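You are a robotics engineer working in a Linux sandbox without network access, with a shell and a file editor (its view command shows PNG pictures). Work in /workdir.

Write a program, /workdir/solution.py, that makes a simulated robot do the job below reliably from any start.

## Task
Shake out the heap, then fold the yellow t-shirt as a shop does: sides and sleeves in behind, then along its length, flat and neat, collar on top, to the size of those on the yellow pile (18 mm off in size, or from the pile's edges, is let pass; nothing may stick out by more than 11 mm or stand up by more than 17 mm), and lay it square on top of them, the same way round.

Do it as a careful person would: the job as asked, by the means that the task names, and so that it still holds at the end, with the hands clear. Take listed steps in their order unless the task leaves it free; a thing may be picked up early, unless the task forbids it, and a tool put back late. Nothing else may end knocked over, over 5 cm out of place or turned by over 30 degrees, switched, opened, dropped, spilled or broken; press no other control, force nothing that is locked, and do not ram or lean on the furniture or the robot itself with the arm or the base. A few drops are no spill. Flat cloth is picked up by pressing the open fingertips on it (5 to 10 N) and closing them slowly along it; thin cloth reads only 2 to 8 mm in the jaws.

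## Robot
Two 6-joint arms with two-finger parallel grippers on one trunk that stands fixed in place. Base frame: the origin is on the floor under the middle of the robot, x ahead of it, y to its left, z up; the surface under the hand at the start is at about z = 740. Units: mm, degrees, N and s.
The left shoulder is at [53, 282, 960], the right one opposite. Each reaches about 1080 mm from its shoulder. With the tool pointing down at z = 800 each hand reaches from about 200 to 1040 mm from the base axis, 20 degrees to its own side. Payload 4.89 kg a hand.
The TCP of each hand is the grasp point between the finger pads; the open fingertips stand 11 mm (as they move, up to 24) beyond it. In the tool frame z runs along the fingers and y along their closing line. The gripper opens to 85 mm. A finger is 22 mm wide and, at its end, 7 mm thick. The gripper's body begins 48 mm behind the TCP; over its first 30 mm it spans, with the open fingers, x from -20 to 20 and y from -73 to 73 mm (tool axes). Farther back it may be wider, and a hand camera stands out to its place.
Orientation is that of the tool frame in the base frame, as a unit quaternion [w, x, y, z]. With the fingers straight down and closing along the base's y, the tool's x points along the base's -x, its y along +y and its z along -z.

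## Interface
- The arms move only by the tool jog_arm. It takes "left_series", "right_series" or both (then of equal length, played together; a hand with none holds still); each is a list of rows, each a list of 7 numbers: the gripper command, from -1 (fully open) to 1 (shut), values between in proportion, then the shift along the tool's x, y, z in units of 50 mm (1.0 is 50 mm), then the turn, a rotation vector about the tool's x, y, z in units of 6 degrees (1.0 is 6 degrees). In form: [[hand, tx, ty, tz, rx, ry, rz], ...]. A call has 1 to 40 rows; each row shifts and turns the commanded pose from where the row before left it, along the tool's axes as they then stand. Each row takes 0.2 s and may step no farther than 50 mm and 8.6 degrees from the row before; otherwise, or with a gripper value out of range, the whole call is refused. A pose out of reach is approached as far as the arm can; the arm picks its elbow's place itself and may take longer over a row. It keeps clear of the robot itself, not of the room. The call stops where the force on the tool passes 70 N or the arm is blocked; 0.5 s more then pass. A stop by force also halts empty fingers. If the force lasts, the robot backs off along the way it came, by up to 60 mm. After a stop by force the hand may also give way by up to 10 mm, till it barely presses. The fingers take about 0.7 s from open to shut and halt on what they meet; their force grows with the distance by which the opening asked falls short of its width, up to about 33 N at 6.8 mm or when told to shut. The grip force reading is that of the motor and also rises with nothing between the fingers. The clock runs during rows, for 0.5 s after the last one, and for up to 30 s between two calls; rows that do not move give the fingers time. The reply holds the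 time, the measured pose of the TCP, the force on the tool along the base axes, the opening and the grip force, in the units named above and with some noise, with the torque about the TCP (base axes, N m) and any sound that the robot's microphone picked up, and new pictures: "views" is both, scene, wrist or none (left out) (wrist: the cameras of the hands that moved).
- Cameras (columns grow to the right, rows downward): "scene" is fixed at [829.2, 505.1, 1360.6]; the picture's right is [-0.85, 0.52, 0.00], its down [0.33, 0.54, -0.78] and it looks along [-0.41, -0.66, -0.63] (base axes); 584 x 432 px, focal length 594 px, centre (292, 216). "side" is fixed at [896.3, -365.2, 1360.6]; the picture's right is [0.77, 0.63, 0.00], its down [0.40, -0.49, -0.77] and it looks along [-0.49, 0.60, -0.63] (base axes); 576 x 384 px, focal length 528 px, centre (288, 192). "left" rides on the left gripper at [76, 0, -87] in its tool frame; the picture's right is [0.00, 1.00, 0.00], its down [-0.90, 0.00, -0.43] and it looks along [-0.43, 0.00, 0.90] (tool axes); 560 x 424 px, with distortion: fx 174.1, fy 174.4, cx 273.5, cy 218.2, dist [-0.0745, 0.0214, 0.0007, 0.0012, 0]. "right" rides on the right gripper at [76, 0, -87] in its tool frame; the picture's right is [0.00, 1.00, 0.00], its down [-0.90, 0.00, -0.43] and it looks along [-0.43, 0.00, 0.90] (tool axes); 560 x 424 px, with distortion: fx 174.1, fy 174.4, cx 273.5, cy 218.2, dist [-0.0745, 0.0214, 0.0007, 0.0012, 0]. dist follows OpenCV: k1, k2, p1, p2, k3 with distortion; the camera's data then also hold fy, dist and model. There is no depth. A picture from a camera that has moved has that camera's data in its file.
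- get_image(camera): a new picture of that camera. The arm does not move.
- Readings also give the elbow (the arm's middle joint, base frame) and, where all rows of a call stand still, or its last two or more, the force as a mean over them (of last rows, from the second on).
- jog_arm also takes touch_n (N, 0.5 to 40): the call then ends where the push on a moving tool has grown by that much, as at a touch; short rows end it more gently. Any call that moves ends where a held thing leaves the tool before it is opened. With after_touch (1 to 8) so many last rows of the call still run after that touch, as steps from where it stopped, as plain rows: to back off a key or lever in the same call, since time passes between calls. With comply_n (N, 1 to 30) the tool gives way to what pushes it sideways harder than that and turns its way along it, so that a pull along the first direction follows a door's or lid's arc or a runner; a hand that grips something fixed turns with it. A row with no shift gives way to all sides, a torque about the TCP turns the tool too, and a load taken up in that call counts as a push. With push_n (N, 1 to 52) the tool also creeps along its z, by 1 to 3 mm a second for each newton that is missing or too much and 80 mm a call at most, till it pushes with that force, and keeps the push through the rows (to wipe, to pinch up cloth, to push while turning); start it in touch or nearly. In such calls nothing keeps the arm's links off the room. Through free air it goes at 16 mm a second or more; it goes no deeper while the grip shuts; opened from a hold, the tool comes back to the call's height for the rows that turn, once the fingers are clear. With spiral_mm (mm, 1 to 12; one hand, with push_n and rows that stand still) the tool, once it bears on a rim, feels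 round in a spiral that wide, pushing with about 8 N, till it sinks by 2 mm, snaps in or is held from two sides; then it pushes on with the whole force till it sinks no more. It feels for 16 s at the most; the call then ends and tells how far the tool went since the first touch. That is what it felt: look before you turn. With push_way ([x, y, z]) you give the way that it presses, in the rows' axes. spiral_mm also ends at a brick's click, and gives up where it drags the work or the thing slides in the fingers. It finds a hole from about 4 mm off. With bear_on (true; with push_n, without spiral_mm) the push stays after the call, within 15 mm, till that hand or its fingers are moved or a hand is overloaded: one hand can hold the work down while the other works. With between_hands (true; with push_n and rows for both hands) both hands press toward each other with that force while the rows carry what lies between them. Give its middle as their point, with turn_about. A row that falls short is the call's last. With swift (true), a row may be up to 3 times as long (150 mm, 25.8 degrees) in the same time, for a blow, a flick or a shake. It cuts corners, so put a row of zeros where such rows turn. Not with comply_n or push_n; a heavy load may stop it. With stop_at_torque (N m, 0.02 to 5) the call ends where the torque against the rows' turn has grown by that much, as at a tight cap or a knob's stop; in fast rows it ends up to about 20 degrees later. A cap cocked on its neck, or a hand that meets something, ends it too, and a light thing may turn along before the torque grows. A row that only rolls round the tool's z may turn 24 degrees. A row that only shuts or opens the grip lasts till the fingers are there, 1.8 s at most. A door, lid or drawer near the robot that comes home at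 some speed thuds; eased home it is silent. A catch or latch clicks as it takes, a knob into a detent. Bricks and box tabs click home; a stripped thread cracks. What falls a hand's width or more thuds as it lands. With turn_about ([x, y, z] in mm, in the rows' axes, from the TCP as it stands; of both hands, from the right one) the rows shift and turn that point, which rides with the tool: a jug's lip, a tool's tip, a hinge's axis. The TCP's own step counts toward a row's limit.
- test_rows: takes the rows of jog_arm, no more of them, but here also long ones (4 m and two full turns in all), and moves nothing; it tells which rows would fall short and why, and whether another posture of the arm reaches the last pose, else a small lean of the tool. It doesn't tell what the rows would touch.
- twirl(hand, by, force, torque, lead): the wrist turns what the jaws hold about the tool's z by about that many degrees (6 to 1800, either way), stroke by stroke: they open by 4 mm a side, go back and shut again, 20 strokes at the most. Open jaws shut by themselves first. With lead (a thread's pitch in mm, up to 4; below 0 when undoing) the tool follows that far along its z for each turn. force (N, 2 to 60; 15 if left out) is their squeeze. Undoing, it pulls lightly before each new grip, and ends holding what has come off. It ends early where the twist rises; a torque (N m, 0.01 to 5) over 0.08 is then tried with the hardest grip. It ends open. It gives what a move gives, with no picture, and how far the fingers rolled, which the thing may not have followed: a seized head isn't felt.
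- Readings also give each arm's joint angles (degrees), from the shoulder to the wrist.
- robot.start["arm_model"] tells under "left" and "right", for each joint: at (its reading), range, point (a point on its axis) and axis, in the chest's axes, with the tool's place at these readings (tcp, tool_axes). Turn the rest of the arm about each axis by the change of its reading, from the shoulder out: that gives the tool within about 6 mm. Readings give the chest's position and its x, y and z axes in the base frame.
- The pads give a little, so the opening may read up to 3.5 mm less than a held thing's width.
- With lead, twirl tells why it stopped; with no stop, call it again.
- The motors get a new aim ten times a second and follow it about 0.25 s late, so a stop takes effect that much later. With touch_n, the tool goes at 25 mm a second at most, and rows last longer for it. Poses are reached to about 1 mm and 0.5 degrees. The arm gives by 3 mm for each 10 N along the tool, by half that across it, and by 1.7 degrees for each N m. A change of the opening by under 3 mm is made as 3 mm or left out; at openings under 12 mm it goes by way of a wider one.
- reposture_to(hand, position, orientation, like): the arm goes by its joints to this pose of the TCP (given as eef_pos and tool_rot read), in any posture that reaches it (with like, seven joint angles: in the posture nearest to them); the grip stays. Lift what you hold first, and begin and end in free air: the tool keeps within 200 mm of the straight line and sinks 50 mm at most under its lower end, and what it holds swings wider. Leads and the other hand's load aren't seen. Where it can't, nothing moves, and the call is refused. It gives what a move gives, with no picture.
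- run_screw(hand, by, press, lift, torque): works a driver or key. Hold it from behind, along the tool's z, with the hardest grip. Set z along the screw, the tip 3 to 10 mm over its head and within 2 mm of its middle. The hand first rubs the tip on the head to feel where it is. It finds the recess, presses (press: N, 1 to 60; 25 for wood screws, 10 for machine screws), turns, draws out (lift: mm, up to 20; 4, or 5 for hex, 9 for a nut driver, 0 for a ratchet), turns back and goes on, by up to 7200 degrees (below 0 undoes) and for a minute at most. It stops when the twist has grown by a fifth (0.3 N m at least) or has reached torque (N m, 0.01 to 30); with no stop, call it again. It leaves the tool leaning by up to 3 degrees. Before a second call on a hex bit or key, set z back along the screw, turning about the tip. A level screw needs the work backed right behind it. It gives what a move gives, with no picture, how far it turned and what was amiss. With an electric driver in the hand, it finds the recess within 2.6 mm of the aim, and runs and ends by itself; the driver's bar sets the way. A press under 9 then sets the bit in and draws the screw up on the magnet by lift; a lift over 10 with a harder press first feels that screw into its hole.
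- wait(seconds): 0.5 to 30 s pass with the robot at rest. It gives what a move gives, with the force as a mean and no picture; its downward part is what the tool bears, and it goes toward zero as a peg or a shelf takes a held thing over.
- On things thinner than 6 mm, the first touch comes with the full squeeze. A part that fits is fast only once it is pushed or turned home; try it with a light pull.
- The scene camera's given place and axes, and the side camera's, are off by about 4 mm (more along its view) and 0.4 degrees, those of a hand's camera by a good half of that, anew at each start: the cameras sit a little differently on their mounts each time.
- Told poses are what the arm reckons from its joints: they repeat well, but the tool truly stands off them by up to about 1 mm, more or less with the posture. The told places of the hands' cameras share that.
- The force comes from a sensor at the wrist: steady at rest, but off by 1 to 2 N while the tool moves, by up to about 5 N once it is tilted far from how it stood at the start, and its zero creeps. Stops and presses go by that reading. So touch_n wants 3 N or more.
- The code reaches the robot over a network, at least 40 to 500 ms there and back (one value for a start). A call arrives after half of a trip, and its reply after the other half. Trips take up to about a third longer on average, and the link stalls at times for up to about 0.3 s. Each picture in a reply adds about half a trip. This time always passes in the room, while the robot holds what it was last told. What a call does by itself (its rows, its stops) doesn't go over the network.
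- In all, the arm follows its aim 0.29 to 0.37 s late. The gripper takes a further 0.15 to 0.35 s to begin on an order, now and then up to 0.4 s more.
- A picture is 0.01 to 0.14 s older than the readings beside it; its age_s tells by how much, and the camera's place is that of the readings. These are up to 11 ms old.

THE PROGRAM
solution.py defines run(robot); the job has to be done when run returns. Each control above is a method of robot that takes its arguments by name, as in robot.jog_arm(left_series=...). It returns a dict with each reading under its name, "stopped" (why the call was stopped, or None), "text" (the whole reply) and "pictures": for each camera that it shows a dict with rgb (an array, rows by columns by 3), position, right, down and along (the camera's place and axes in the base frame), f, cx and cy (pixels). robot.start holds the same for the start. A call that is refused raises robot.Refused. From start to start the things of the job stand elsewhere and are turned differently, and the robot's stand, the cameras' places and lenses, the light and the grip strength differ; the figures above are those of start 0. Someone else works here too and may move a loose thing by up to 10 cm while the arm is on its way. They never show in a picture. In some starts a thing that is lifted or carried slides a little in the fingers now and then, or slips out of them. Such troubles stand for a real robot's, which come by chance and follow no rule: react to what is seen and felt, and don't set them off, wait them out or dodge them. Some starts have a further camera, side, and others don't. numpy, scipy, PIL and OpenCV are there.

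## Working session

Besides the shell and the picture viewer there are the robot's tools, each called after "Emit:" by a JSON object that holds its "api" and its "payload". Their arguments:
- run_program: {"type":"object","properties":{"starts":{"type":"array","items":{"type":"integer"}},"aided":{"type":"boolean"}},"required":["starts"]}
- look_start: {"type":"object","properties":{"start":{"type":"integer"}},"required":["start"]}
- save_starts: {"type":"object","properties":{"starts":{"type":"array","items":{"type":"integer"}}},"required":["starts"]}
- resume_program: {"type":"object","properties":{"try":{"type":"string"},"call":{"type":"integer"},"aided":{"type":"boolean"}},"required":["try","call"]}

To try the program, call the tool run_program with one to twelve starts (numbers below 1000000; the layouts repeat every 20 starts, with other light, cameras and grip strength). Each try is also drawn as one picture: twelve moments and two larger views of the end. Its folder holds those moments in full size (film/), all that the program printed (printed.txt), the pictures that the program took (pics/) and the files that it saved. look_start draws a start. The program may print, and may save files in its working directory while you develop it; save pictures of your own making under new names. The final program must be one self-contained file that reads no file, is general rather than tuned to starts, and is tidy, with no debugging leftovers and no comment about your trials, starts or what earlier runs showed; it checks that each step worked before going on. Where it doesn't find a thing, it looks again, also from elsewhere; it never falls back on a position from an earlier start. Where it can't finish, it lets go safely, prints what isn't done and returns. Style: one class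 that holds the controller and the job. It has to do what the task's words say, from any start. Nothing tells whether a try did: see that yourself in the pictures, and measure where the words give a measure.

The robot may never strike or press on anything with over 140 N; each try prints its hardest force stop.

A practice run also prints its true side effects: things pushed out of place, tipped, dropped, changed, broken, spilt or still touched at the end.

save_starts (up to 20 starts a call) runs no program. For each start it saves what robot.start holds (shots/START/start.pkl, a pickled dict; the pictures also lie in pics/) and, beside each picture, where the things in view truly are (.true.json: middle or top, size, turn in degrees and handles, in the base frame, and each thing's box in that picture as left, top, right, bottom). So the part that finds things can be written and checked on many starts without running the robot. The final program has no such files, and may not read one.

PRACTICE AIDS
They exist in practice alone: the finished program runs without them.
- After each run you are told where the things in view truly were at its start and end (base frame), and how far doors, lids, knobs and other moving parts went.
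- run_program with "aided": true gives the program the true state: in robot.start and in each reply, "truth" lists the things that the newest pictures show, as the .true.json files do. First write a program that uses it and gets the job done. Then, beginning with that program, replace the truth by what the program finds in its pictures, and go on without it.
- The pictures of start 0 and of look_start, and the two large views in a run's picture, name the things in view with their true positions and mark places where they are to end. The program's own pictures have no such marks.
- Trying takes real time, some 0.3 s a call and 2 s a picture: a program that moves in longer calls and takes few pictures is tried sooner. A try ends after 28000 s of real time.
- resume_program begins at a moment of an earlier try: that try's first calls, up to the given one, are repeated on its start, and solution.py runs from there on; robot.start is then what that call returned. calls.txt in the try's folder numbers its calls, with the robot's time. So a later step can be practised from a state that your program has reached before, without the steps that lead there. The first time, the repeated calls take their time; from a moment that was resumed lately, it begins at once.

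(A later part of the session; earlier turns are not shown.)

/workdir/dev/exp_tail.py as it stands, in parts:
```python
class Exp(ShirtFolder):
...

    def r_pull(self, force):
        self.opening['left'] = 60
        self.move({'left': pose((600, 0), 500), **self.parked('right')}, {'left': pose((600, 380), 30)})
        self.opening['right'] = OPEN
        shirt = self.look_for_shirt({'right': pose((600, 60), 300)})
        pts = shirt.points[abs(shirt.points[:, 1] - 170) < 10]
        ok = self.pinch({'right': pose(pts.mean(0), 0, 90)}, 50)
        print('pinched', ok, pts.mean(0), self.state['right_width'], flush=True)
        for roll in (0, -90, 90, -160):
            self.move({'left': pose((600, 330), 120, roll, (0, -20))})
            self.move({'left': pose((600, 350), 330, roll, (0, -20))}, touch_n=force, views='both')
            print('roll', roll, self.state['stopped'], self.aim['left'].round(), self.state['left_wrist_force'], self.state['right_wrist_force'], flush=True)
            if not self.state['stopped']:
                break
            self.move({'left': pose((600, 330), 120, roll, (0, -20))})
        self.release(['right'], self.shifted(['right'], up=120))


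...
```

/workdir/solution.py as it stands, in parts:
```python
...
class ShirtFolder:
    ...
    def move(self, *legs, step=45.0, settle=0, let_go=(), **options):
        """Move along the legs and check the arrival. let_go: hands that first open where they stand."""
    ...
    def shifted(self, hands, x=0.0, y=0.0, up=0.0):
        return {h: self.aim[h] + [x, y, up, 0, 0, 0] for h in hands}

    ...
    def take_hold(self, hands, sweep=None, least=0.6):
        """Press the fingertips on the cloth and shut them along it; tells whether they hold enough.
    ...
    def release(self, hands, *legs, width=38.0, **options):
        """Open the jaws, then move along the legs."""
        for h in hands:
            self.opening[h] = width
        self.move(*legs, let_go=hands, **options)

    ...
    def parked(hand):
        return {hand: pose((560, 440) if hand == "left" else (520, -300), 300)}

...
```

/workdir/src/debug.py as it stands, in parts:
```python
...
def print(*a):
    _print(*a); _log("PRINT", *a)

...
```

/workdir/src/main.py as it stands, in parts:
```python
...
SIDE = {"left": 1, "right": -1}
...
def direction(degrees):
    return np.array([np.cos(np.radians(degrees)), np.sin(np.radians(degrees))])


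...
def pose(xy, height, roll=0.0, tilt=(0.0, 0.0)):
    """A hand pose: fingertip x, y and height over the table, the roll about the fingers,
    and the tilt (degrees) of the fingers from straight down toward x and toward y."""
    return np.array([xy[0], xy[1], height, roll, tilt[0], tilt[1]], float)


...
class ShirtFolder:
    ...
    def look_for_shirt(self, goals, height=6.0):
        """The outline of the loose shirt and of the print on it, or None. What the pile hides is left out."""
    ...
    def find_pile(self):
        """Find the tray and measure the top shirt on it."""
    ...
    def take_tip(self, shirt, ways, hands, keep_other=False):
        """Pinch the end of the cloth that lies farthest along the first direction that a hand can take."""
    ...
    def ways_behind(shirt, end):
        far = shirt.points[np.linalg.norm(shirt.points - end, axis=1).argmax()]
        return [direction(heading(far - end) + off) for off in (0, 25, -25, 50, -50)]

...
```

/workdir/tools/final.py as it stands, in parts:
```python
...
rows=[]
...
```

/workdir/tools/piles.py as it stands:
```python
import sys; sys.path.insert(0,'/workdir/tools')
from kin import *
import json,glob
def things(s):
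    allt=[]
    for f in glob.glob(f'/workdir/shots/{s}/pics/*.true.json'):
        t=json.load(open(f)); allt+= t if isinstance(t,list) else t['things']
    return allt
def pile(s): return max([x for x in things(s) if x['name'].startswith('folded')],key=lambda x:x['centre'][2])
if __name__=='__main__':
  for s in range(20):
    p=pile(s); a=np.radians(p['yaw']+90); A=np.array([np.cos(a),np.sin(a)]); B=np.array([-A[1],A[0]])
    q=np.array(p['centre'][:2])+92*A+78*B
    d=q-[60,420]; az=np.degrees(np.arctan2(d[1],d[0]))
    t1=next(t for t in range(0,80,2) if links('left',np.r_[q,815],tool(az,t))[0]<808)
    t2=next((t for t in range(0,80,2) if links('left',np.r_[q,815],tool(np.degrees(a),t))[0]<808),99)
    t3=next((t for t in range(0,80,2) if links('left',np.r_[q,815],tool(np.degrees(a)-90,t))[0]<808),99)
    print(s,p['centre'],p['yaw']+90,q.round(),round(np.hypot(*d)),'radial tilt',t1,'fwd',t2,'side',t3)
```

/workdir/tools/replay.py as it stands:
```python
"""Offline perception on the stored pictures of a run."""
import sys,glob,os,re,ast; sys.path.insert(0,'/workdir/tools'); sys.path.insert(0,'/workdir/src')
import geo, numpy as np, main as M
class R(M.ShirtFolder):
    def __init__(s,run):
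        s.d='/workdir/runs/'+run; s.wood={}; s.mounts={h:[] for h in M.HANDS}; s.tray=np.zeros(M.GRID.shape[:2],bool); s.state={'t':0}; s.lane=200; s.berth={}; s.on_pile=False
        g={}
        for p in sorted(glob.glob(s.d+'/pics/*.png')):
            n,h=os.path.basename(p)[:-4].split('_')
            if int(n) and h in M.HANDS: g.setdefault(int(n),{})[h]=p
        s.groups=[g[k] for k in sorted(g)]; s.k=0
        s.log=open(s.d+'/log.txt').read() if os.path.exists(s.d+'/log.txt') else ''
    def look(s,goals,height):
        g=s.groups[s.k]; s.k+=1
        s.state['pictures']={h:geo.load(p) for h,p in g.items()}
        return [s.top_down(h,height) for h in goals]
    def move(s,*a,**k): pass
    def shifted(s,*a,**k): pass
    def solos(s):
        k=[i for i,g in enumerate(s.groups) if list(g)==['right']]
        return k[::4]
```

```bash
cd /workdir; cp dev/main_v12.py solution.py; ls runs/032_start193/pics | grep png | tr '\n' ' '; cat runs/032_start193/calls.txt | tail -36 | tr '\n' ';'; python - <<'E'
import cv2, numpy as np, glob, os
d='runs/032_start193/pics/'
ps=sorted(glob.glob(d+'*_left.png'))[-9:]
ims=[]
for p in ps:
    im=cv2.imread(p)[170:340,170:400]; im=cv2.resize(np.clip(im.astype('f4')*1.6,0,255).astype('u1'),None,fx=2.5,fy=2.5,interpolation=cv2.INTER_CUBIC); cv2.putText(im,os.path.basename(p),(3,14),0,0.5,(255,255,255),1); ims.append(im)
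while len(ims)%3: ims.append(0*ims[0])
cv2.imwrite('tmp/snag.png',np.vstack([np.hstack(ims[i:i+3]) for i in range(0,len(ims),3)]))
E
```

```text
044_left.png 044_right.png 051_left.png 051_right.png 057_left.png 057_right.png 060_left.png 060_scene.png 062_left.png 062_right.png 065_right.png 070_left.png 070_scene.png 073_left.png 073_scene.png 076_left.png 076_scene.png 079_left.png 079_scene.png 082_left.png 082_right.png 26 90.7 s jog_arm;27 94.2 s jog_arm;28 98.7 s jog_arm;29 102.4 s jog_arm;30 105.2 s jog_arm;31 107.1 s jog_arm;32 109.0 s jog_arm;33 110.8 s jog_arm;34 112.1 s jog_arm;35 115.2 s jog_arm;36 117.2 s jog_arm;37 119.0 s jog_arm;38 121.0 s jog_arm;39 124.1 s jog_arm;40 129.1 s jog_arm;41 132.7 s jog_arm;42 134.6 s jog_arm;43 137.6 s jog_arm;44 143.6 s jog_arm;45 146.4 s jog_arm;46 150.6 s jog_arm;47 154.8 s jog_arm;48 156.3 s jog_arm;49 162.2 s jog_arm;50 163.9 s jog_arm;51 167.2 s jog_arm;52 173.9 s jog_arm;53 175.6 s jog_arm;54 181.1 s jog_arm;55 188.3 s jog_arm;56 190.2 s jog_arm;57 197.4 s jog_arm;58 205.2 s jog_arm;59 207.1 s jog_arm;60 209.2 s jog_arm;61 214.3 s jog_arm;
```

View /workdir/tmp/snag.png

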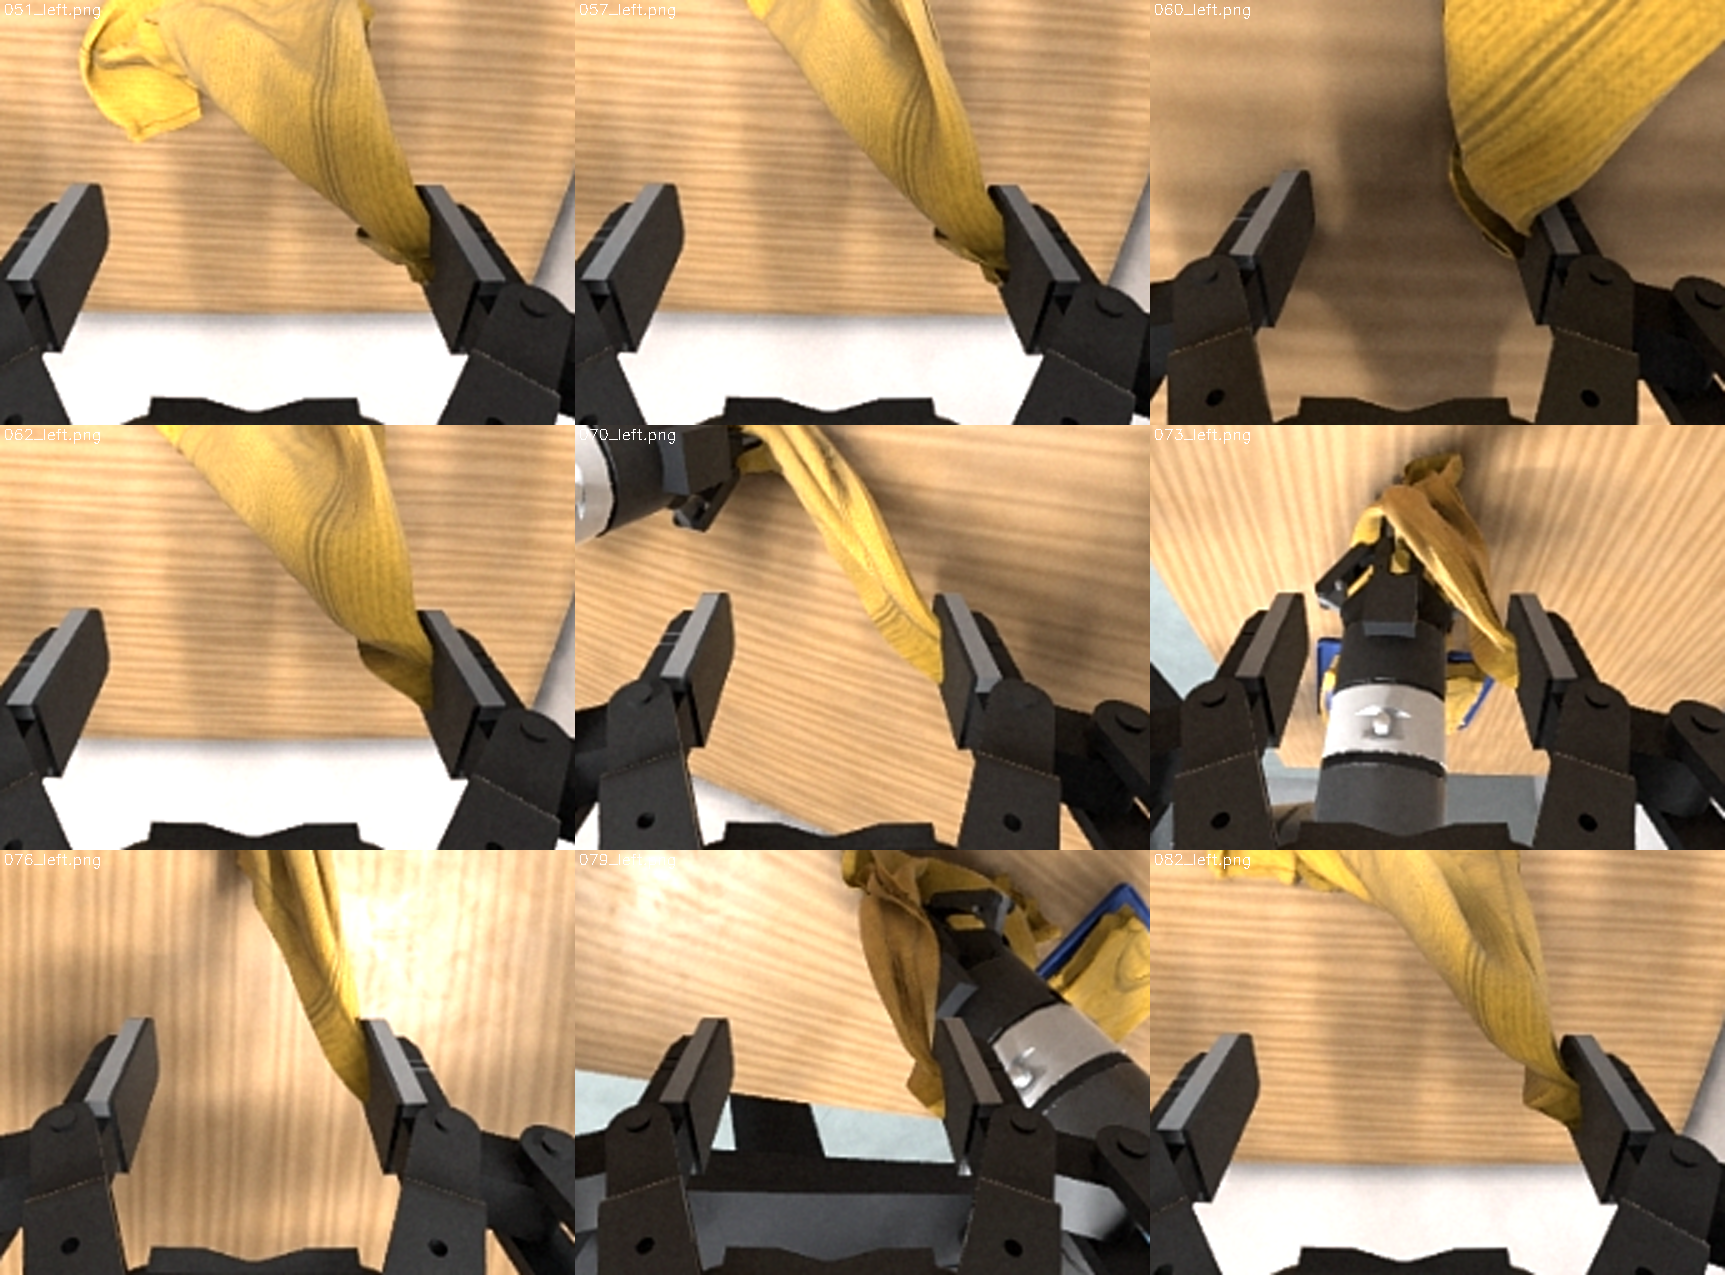

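```bash
cd /workdir/tools; cat > snag2.py <<'E'
from replay import *
f=R('031_start193'); f.find_pile()
f.opening={h:85 for h in M.HANDS}
for k,g in enumerate(f.groups):
    n=int(os.path.basename(list(g.values())[0])[:3])
    if not (36<n<280 and len(g)==2): continue
    f.k=k; f.aim={h:M.pose((630,f.lane+140*M.SIDE[h]),370) for h in M.HANDS}
    shirt=f.look_for_shirt({h:0 for h in M.HANDS})
    if not shirt: print(n,'none'); continue
    middle=shirt.points.mean(0)
    ways=sorted((M.direction(a) for a in range(0,360,20)),key=lambda w:-((shirt.points-middle)@w).max())
    got=[]
    f.pinch=lambda spots,*a,**k:(got.append({h:p.round().tolist() for h,p in spots.items()}),True)[1]
    try: f.take_tip(shirt,ways,M.HANDS)
    except Exception as e: got.append(str(e))
    try: f.take_tip(shirt,f.ways_behind(shirt,(860,130)),['right'])
    except Exception as e: got.append(str(e))
    print(n,'area',int(shirt.openness*179000),'mid',middle.round(),got)
E
python snag2.py; sed -n 186,232p ../runs/031_start193/calls.txt | awk '{printf "%s:%s(%.1f) ",$1,$2,$2-p; p=$2}'
```

```text
40 area 40080 mid [707. 297.] [{'left': [771.0, 491.0, 0.0, -100.0, 0.0, 0.0]}, 'the shirt is out of reach']
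50 area 27040 mid [618. 252.] [{'left': [706.0, 363.0, 0.0, -120.0, 0.0, 0.0]}, {'right': [549.0, 194.0, 0.0, 21.0, 0.0, 0.0]}]
71 area 42512 mid [679. 282.] [{'left': [748.0, 483.0, 0.0, -120.0, 0.0, 0.0]}, {'right': [596.0, 187.0, 0.0, 11.0, 0.0, 0.0]}]
80 area 37744 mid [627. 297.] [{'left': [734.0, 489.0, 0.0, -120.0, 0.0, 0.0]}, {'right': [543.0, 189.0, 0.0, 10.0, 0.0, 0.0]}]
99 area 22720 mid [679. 263.] [{'left': [755.0, 183.0, 0.0, -40.0, 0.0, 0.0]}, {'right': [623.0, 234.0, 0.0, 7.0, 0.0, 0.0]}]
107 area 17260 mid [675. 317.] [{'left': [587.0, 398.0, 0.0, -40.0, 0.0, 0.0]}, 'the shirt is out of reach']
110 area 17048 mid [675. 316.] [{'left': [588.0, 397.0, 0.0, -40.0, 0.0, 0.0]}, 'the shirt is out of reach']
118 area 26416 mid [611. 290.] [{'left': [689.0, 427.0, 0.0, -120.0, 0.0, 0.0]}, {'right': [544.0, 255.0, 0.0, -13.0, 0.0, 0.0]}]
127 area 29672 mid [604. 430.] [{'left': [639.0, 307.0, 0.0, -80.0, 0.0, 0.0]}, 'the shirt is out of reach']
135 area 26268 mid [614. 256.] [{'left': [573.0, 365.0, 0.0, -60.0, 0.0, 0.0]}, {'right': [530.0, 286.0, 0.0, 11.0, 0.0, 0.0]}]
143 area 19876 mid [686. 279.] [{'left': [622.0, 349.0, 0.0, -60.0, 0.0, 0.0]}, {'right': [629.0, 261.0, 0.0, 6.0, 0.0, 0.0]}]
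151 area 21908 mid [602. 253.] [{'left': [684.0, 323.0, 0.0, 40.0, 0.0, 0.0]}, {'right': [535.0, 265.0, 0.0, -23.0, 0.0, 0.0]}]
159 area 19456 mid [618. 449.] [{'left': [644.0, 354.0, 0.0, -80.0, 0.0, 0.0]}, 'the shirt is out of reach']
167 none
168 none
169 area 14820 mid [673. 445.] [{'left': [581.0, 353.0, 0.0, 40.0, 0.0, 0.0]}, 'the shirt is out of reach']
172 none
173 none
174 area 18164 mid [675. 459.] [{'left': [575.0, 375.0, 0.0, 40.0, 0.0, 0.0]}, 'the shirt is out of reach']
182 area 15920 mid [694. 422.] [{'left': [753.0, 493.0, 0.0, -120.0, 0.0, 0.0]}, 'the shirt is out of reach']
184 area 14716 mid [693. 424.] [{'left': [601.0, 410.0, 0.0, 20.0, 0.0, 0.0]}, 'the shirt is out of reach']
192 area 11527 mid [608. 253.] [{'left': [550.0, 318.0, 0.0, -40.0, 0.0, 0.0]}, 'the shirt is out of reach']
194 area 11776 mid [610. 254.] [{'left': [554.0, 320.0, 0.0, -40.0, 0.0, 0.0]}, 'the shirt is out of reach']
202 area 28852 mid [631. 306.] [{'left': [727.0, 479.0, 0.0, -120.0, 0.0, 0.0]}, {'right': [548.0, 277.0, 0.0, -18.0, 0.0, 0.0]}]
209 area 18840 mid [619. 358.] [{'left': [559.0, 472.0, 0.0, -60.0, 0.0, 0.0]}, 'the shirt is out of reach']
217 area 10356 mid [677. 224.] [{'left': [644.0, 310.0, 0.0, -60.0, 0.0, 0.0]}, {'right': [647.0, 312.0, 0.0, -41.0, 0.0, 0.0]}]
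228 area 20936 mid [701. 277.] [{'left': [714.0, 407.0, 0.0, -100.0, 0.0, 0.0]}, 'the shirt is out of reach']
231 area 22464 mid [697. 280.] [{'left': [618.0, 362.0, 0.0, -40.0, 0.0, 0.0]}, 'the shirt is out of reach']
238 area 24780 mid [658. 342.] [{'left': [709.0, 481.0, 0.0, -100.0, 0.0, 0.0]}, 'the shirt is out of reach']
240 area 26016 mid [658. 347.] [{'left': [706.0, 485.0, 0.0, -120.0, 0.0, 0.0]}, 'the shirt is out of reach']
248 area 27260 mid [722. 490.] [{'left': [665.0, 393.0, 0.0, -120.0, 0.0, 0.0]}, 'the shirt is out of reach']
250 area 21924 mid [669. 260.] [{'left': [733.0, 355.0, 0.0, -120.0, 0.0, 0.0]}, {'right': [616.0, 249.0, 0.0, 7.0, 0.0, 0.0]}]
258 area 57820 mid [694. 386.] [{'left': [734.0, 215.0, 0.0, -80.0, 0.0, 0.0]}, 'the shirt is out of reach']
260 area 56099 mid [693. 390.] [{'left': [734.0, 216.0, 0.0, -80.0, 0.0, 0.0]}, 'the shirt is out of reach']
268 area 55860 mid [695. 387.] [{'left': [850.0, 282.0, 0.0, -40.0, 0.0, 0.0]}, 'the shirt is out of reach']
270 area 50820 mid [698. 386.] [{'left': [850.0, 281.0, 0.0, -40.0, 0.0, 0.0]}, 'the shirt is out of reach']
277 area 43236 mid [681. 156.] [{'left': [864.0, 141.0, 0.0, 0.0, 0.0, 0.0]}, {'right': [521.0, 176.0, 0.0, -9.0, 0.0, 0.0]}]
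186:657.0(657.0) 187:660.7(3.7) 188:664.5(3.8) 189:668.6(4.1) 190:670.9(2.3) 191:675.8(4.9) 192:678.1(2.3) 193:681.2(3.1) 194:683.4(2.2) 195:685.4(2.0) 196:690.5(5.1) 197:694.8(4.3) 198:699.4(4.6) 199:701.8(2.4) 200:706.7(4.9) 201:708.8(2.1) 202:712.9(4.1) 203:715.3(2.4) 204:717.3(2.0) 205:722.4(5.1) 206:725.7(3.3) 207:730.2(4.5) 208:732.5(2.3) 209:737.4(4.9) 210:739.7(2.3) 211:743.8(4.1) 212:746.1(2.3) 213:748.2(2.1) 214:752.3(4.1) 215:755.8(3.5) 216:759.9(4.1) 217:762.2(2.3) 218:767.1(4.9) 219:769.2(2.1) 220:772.4(3.2) 221:774.6(2.2) 222:776.6(2.0) 223:780.3(3.7) 224:784.4(4.1) 225:788.9(4.5) 226:791.1(2.2) 227:796.0(4.9) 228:798.5(2.5) 229:801.5(3.0) 230:804.7(3.2) 231:809.0(4.3) 232:812.6(3.6) 
```

```bash
cd /workdir; python - <<'E'
t=open('dev/exp_tail.py').read()
t=t.replace('''    def r_pull(self, force):''','''    def r_regrip(self, roll):
        self.opening['left'] = 46
        self.move({'left': pose((600, 200), 300, roll), **self.parked('right')}, {'left': pose((780, 200), 100, roll)}, {'left': pose((800, 200), 8, roll)})
        ok = self.take_hold(['left'])
        print('regrip', roll, ok, self.state['left_width'], flush=True)
        if ok:
            self.move(self.shifted(['left'], up=200), views='wrist')
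            self.release(['left'], self.shifted(['left'], up=60))

    def r_pull(self, force):''')
t=t.replace("for roll in (0, -90, 90, -160):","for roll in (0, -90):").replace("pose((600, 350), 330, roll","pose((600, 360), 400, roll")
open('dev/exp_tail.py','w').write(t)
E
{ sed '/^def run(robot):/,$d' dev/main_v12.py; echo 'REMEDIES=[("r_regrip",(-90,)),("r_regrip",(-40,)),("r_regrip",(0,)),("r_regrip",(90,)),("r_pull",(40,))]'; cat dev/exp_tail.py; } > solution.py; python -c "import ast;ast.parse(open('solution.py').read())"
```

```text
(no output)
```

Emit:
{"api": "resume_program", "payload": {"try": "031_start193", "call": 28, "aided": false}}

```text
start 193: the program ran to its end; ended at 224 s after 33 calls; force stops 0; side effects: free tee is still touched; picture: runs/033_start193/film.png
truly, at the start (base frame, mm): yellow t-shirt middle [559.0, 140.0, 775.0], its own corners (two of the hem, then the upper outer ends) [[640.0, 135.0, 742.0], [564.0, 117.0, 741.0], [542.0, 238.0, 741.0], [620.0, 67.0, 744.0]], the middle of its top edge [468.0, 193.0, 741.0], 17% lying open; folded yellow t-shirt middle [562.0, -200.0, 775.0], turned -98.0 degrees; folded yellow t-shirt middle [571.0, -204.0, 754.0], turned -101.0 degrees; t-shirt tray middle [567.0, -198.0, 746.0], turned -99.0 degrees
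truly, at the end (base frame, mm): yellow t-shirt middle [624.0, 320.0, 840.0], its own corners (two of the hem, then the upper outer ends) [[645.0, 402.0, 1120.0], [566.0, 471.0, 833.0], [679.0, 154.0, 744.0], [598.0, 304.0, 773.0]], the middle of its top edge [542.0, 232.0, 742.0], 22% lying open
start t 102.4 odd 62728 F [0.5, -0.1, -1.6]
regrip -90 True 3.2
r_regrip t 119.6 odd 68456 F [0.8, -0.1, -1.3]
regrip -40 True 4.3
r_regrip t 135.8 odd 63572 F [0.6, 0.3, -1.6]
regrip 0 True 3.6
r_regrip t 151.4 odd 56928 F [0.6, 0.5, -0.2]
regrip 90 True 3.2
r_regrip t 172.1 odd 57232 F [0.7, 0.3, -1.3]
pinched True [625.24534161 169.85403727] 8.8
roll 0 stopped in row 6 (left hand): the force on the tool changed by as much as was asked; the commanded pose now lies on the row's line, as far along as the tool got [599. 339. 298.  -0.  -1. -24.] [2.4, -8.9, -15.8] [-0.8, 9.8, 14.8]
roll -90 stopped in row 6 (left hand): the force on the tool changed by as much as was asked; the commanded pose now lies on the row's line, as far along as the tool got [595. 345. 329. -91.  -4. -20.] [1.4, -6.8, -17.4] [-0.2, 7.5, 15.8]
r_pull t 223.6 odd 51920 F [1.0, 0.1, -1.4]
```

```bash
cd /workdir; cp dev/main_v12.py solution.py
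```

```text
(no output)
```

```bash
cd /workdir; cmp solution.py runs/031_start198/solution.py && cmp solution.py dev/main_v12.py && echo "solution.py is the file of the last batch"; grep -nE "open\(|truth|Exp|REMED|imwrite" solution.py; python tools/final.py tmp/f31.png 031_start1{80,81,83,84,85,86,88,89,90,93,95,98}; python - <<'E'
import cv2, numpy as np
im=cv2.imread('/workdir/tmp/f31.png'); rows=[im[i*300:(i+1)*300,:600] for i in range(12)]
cv2.imwrite('/workdir/tmp/f31s.png',np.vstack([np.hstack(rows[i:i+3]) for i in range(0,12,3)]))
E
```

```text
solution.py is the file of the last batch
031_start180 median 23 p90 29 p99 49
031_start181 median 24 p90 28 p99 48
031_start183 median 15 p90 23 p99 54
031_start184 median 11 p90 18 p99 53
031_start185 median 22 p90 28 p99 54
031_start186 median 21 p90 26 p99 53
031_start188 median 22 p90 28 p99 43
031_start189 median 17 p90 24 p99 50
031_start190 median 20 p90 27 p99 41
031_start193 median 25 p90 30 p99 54
031_start195 median 18 p90 26 p99 54
031_start198 median 19 p90 23 p99 54
```

View /workdir/tmp/f31s.png

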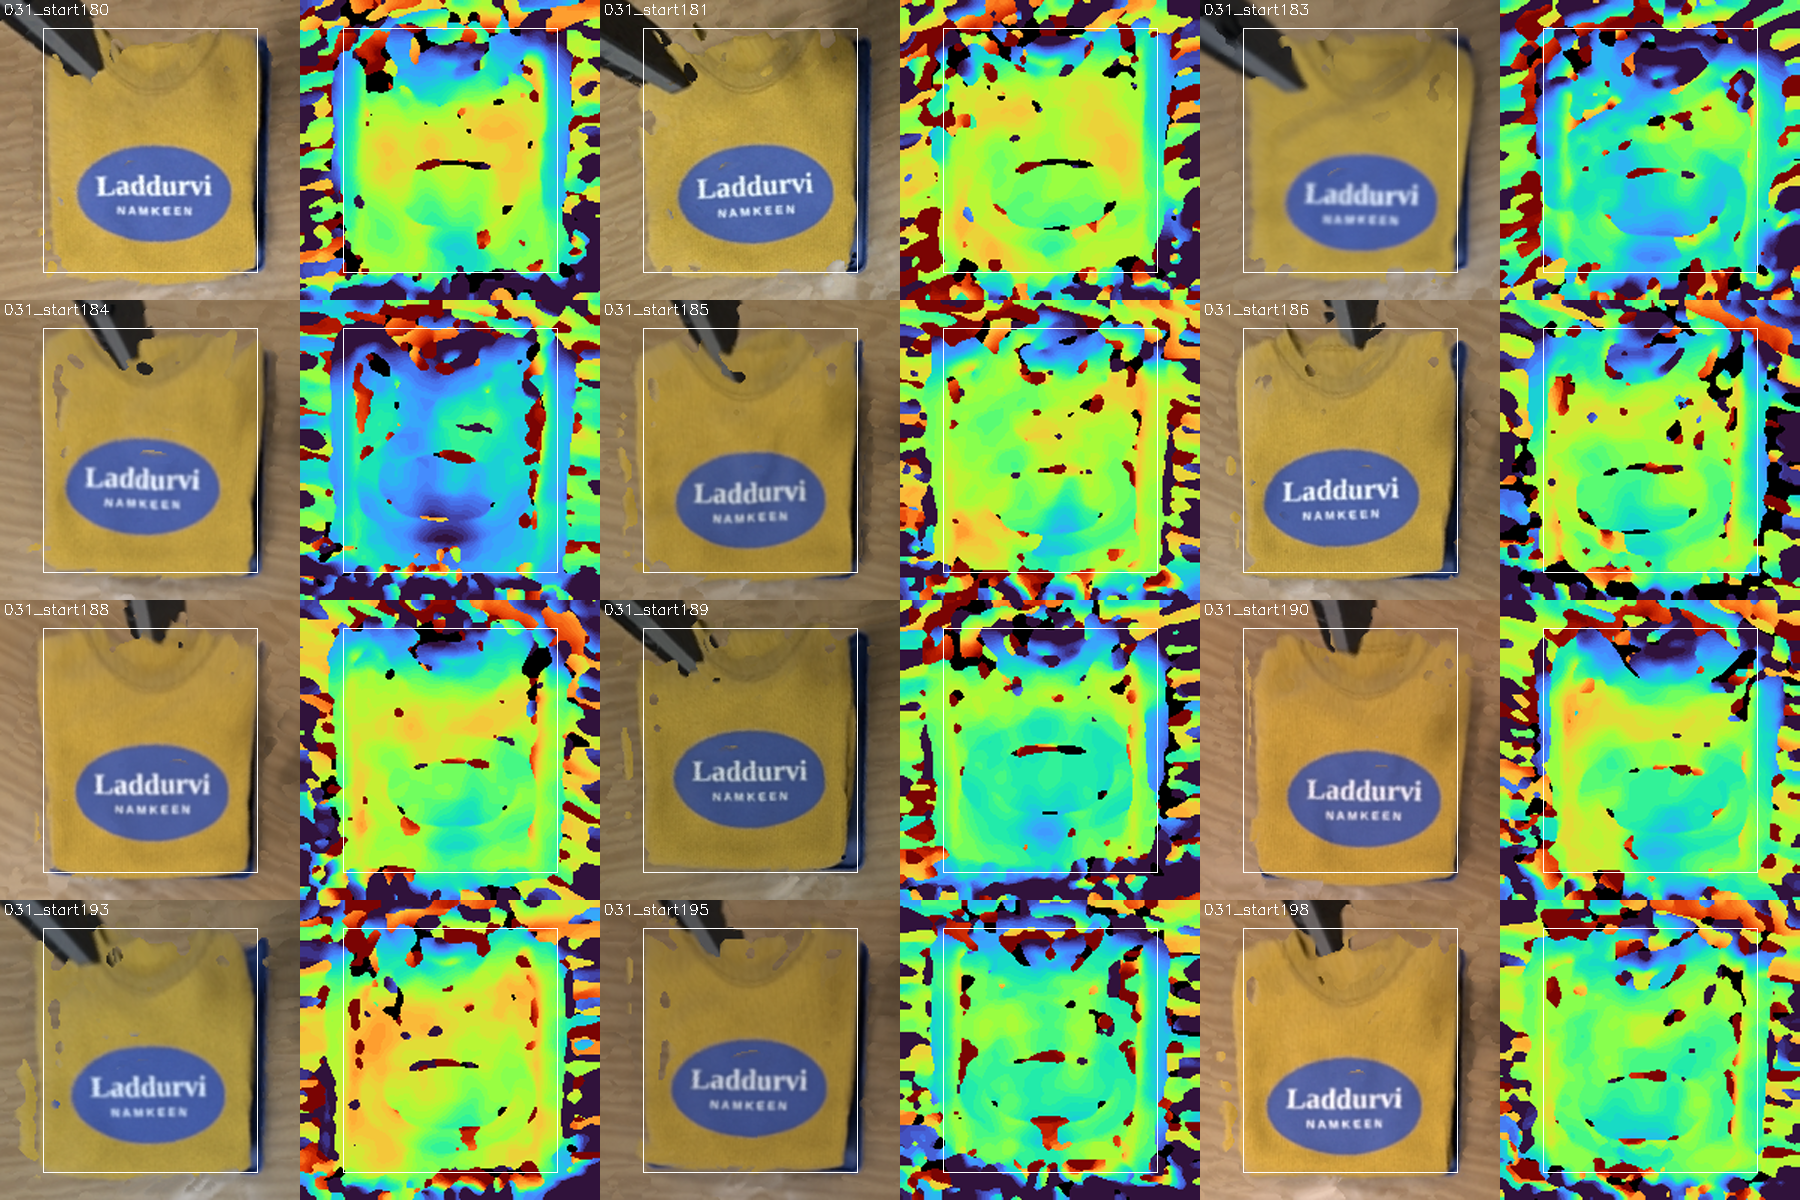

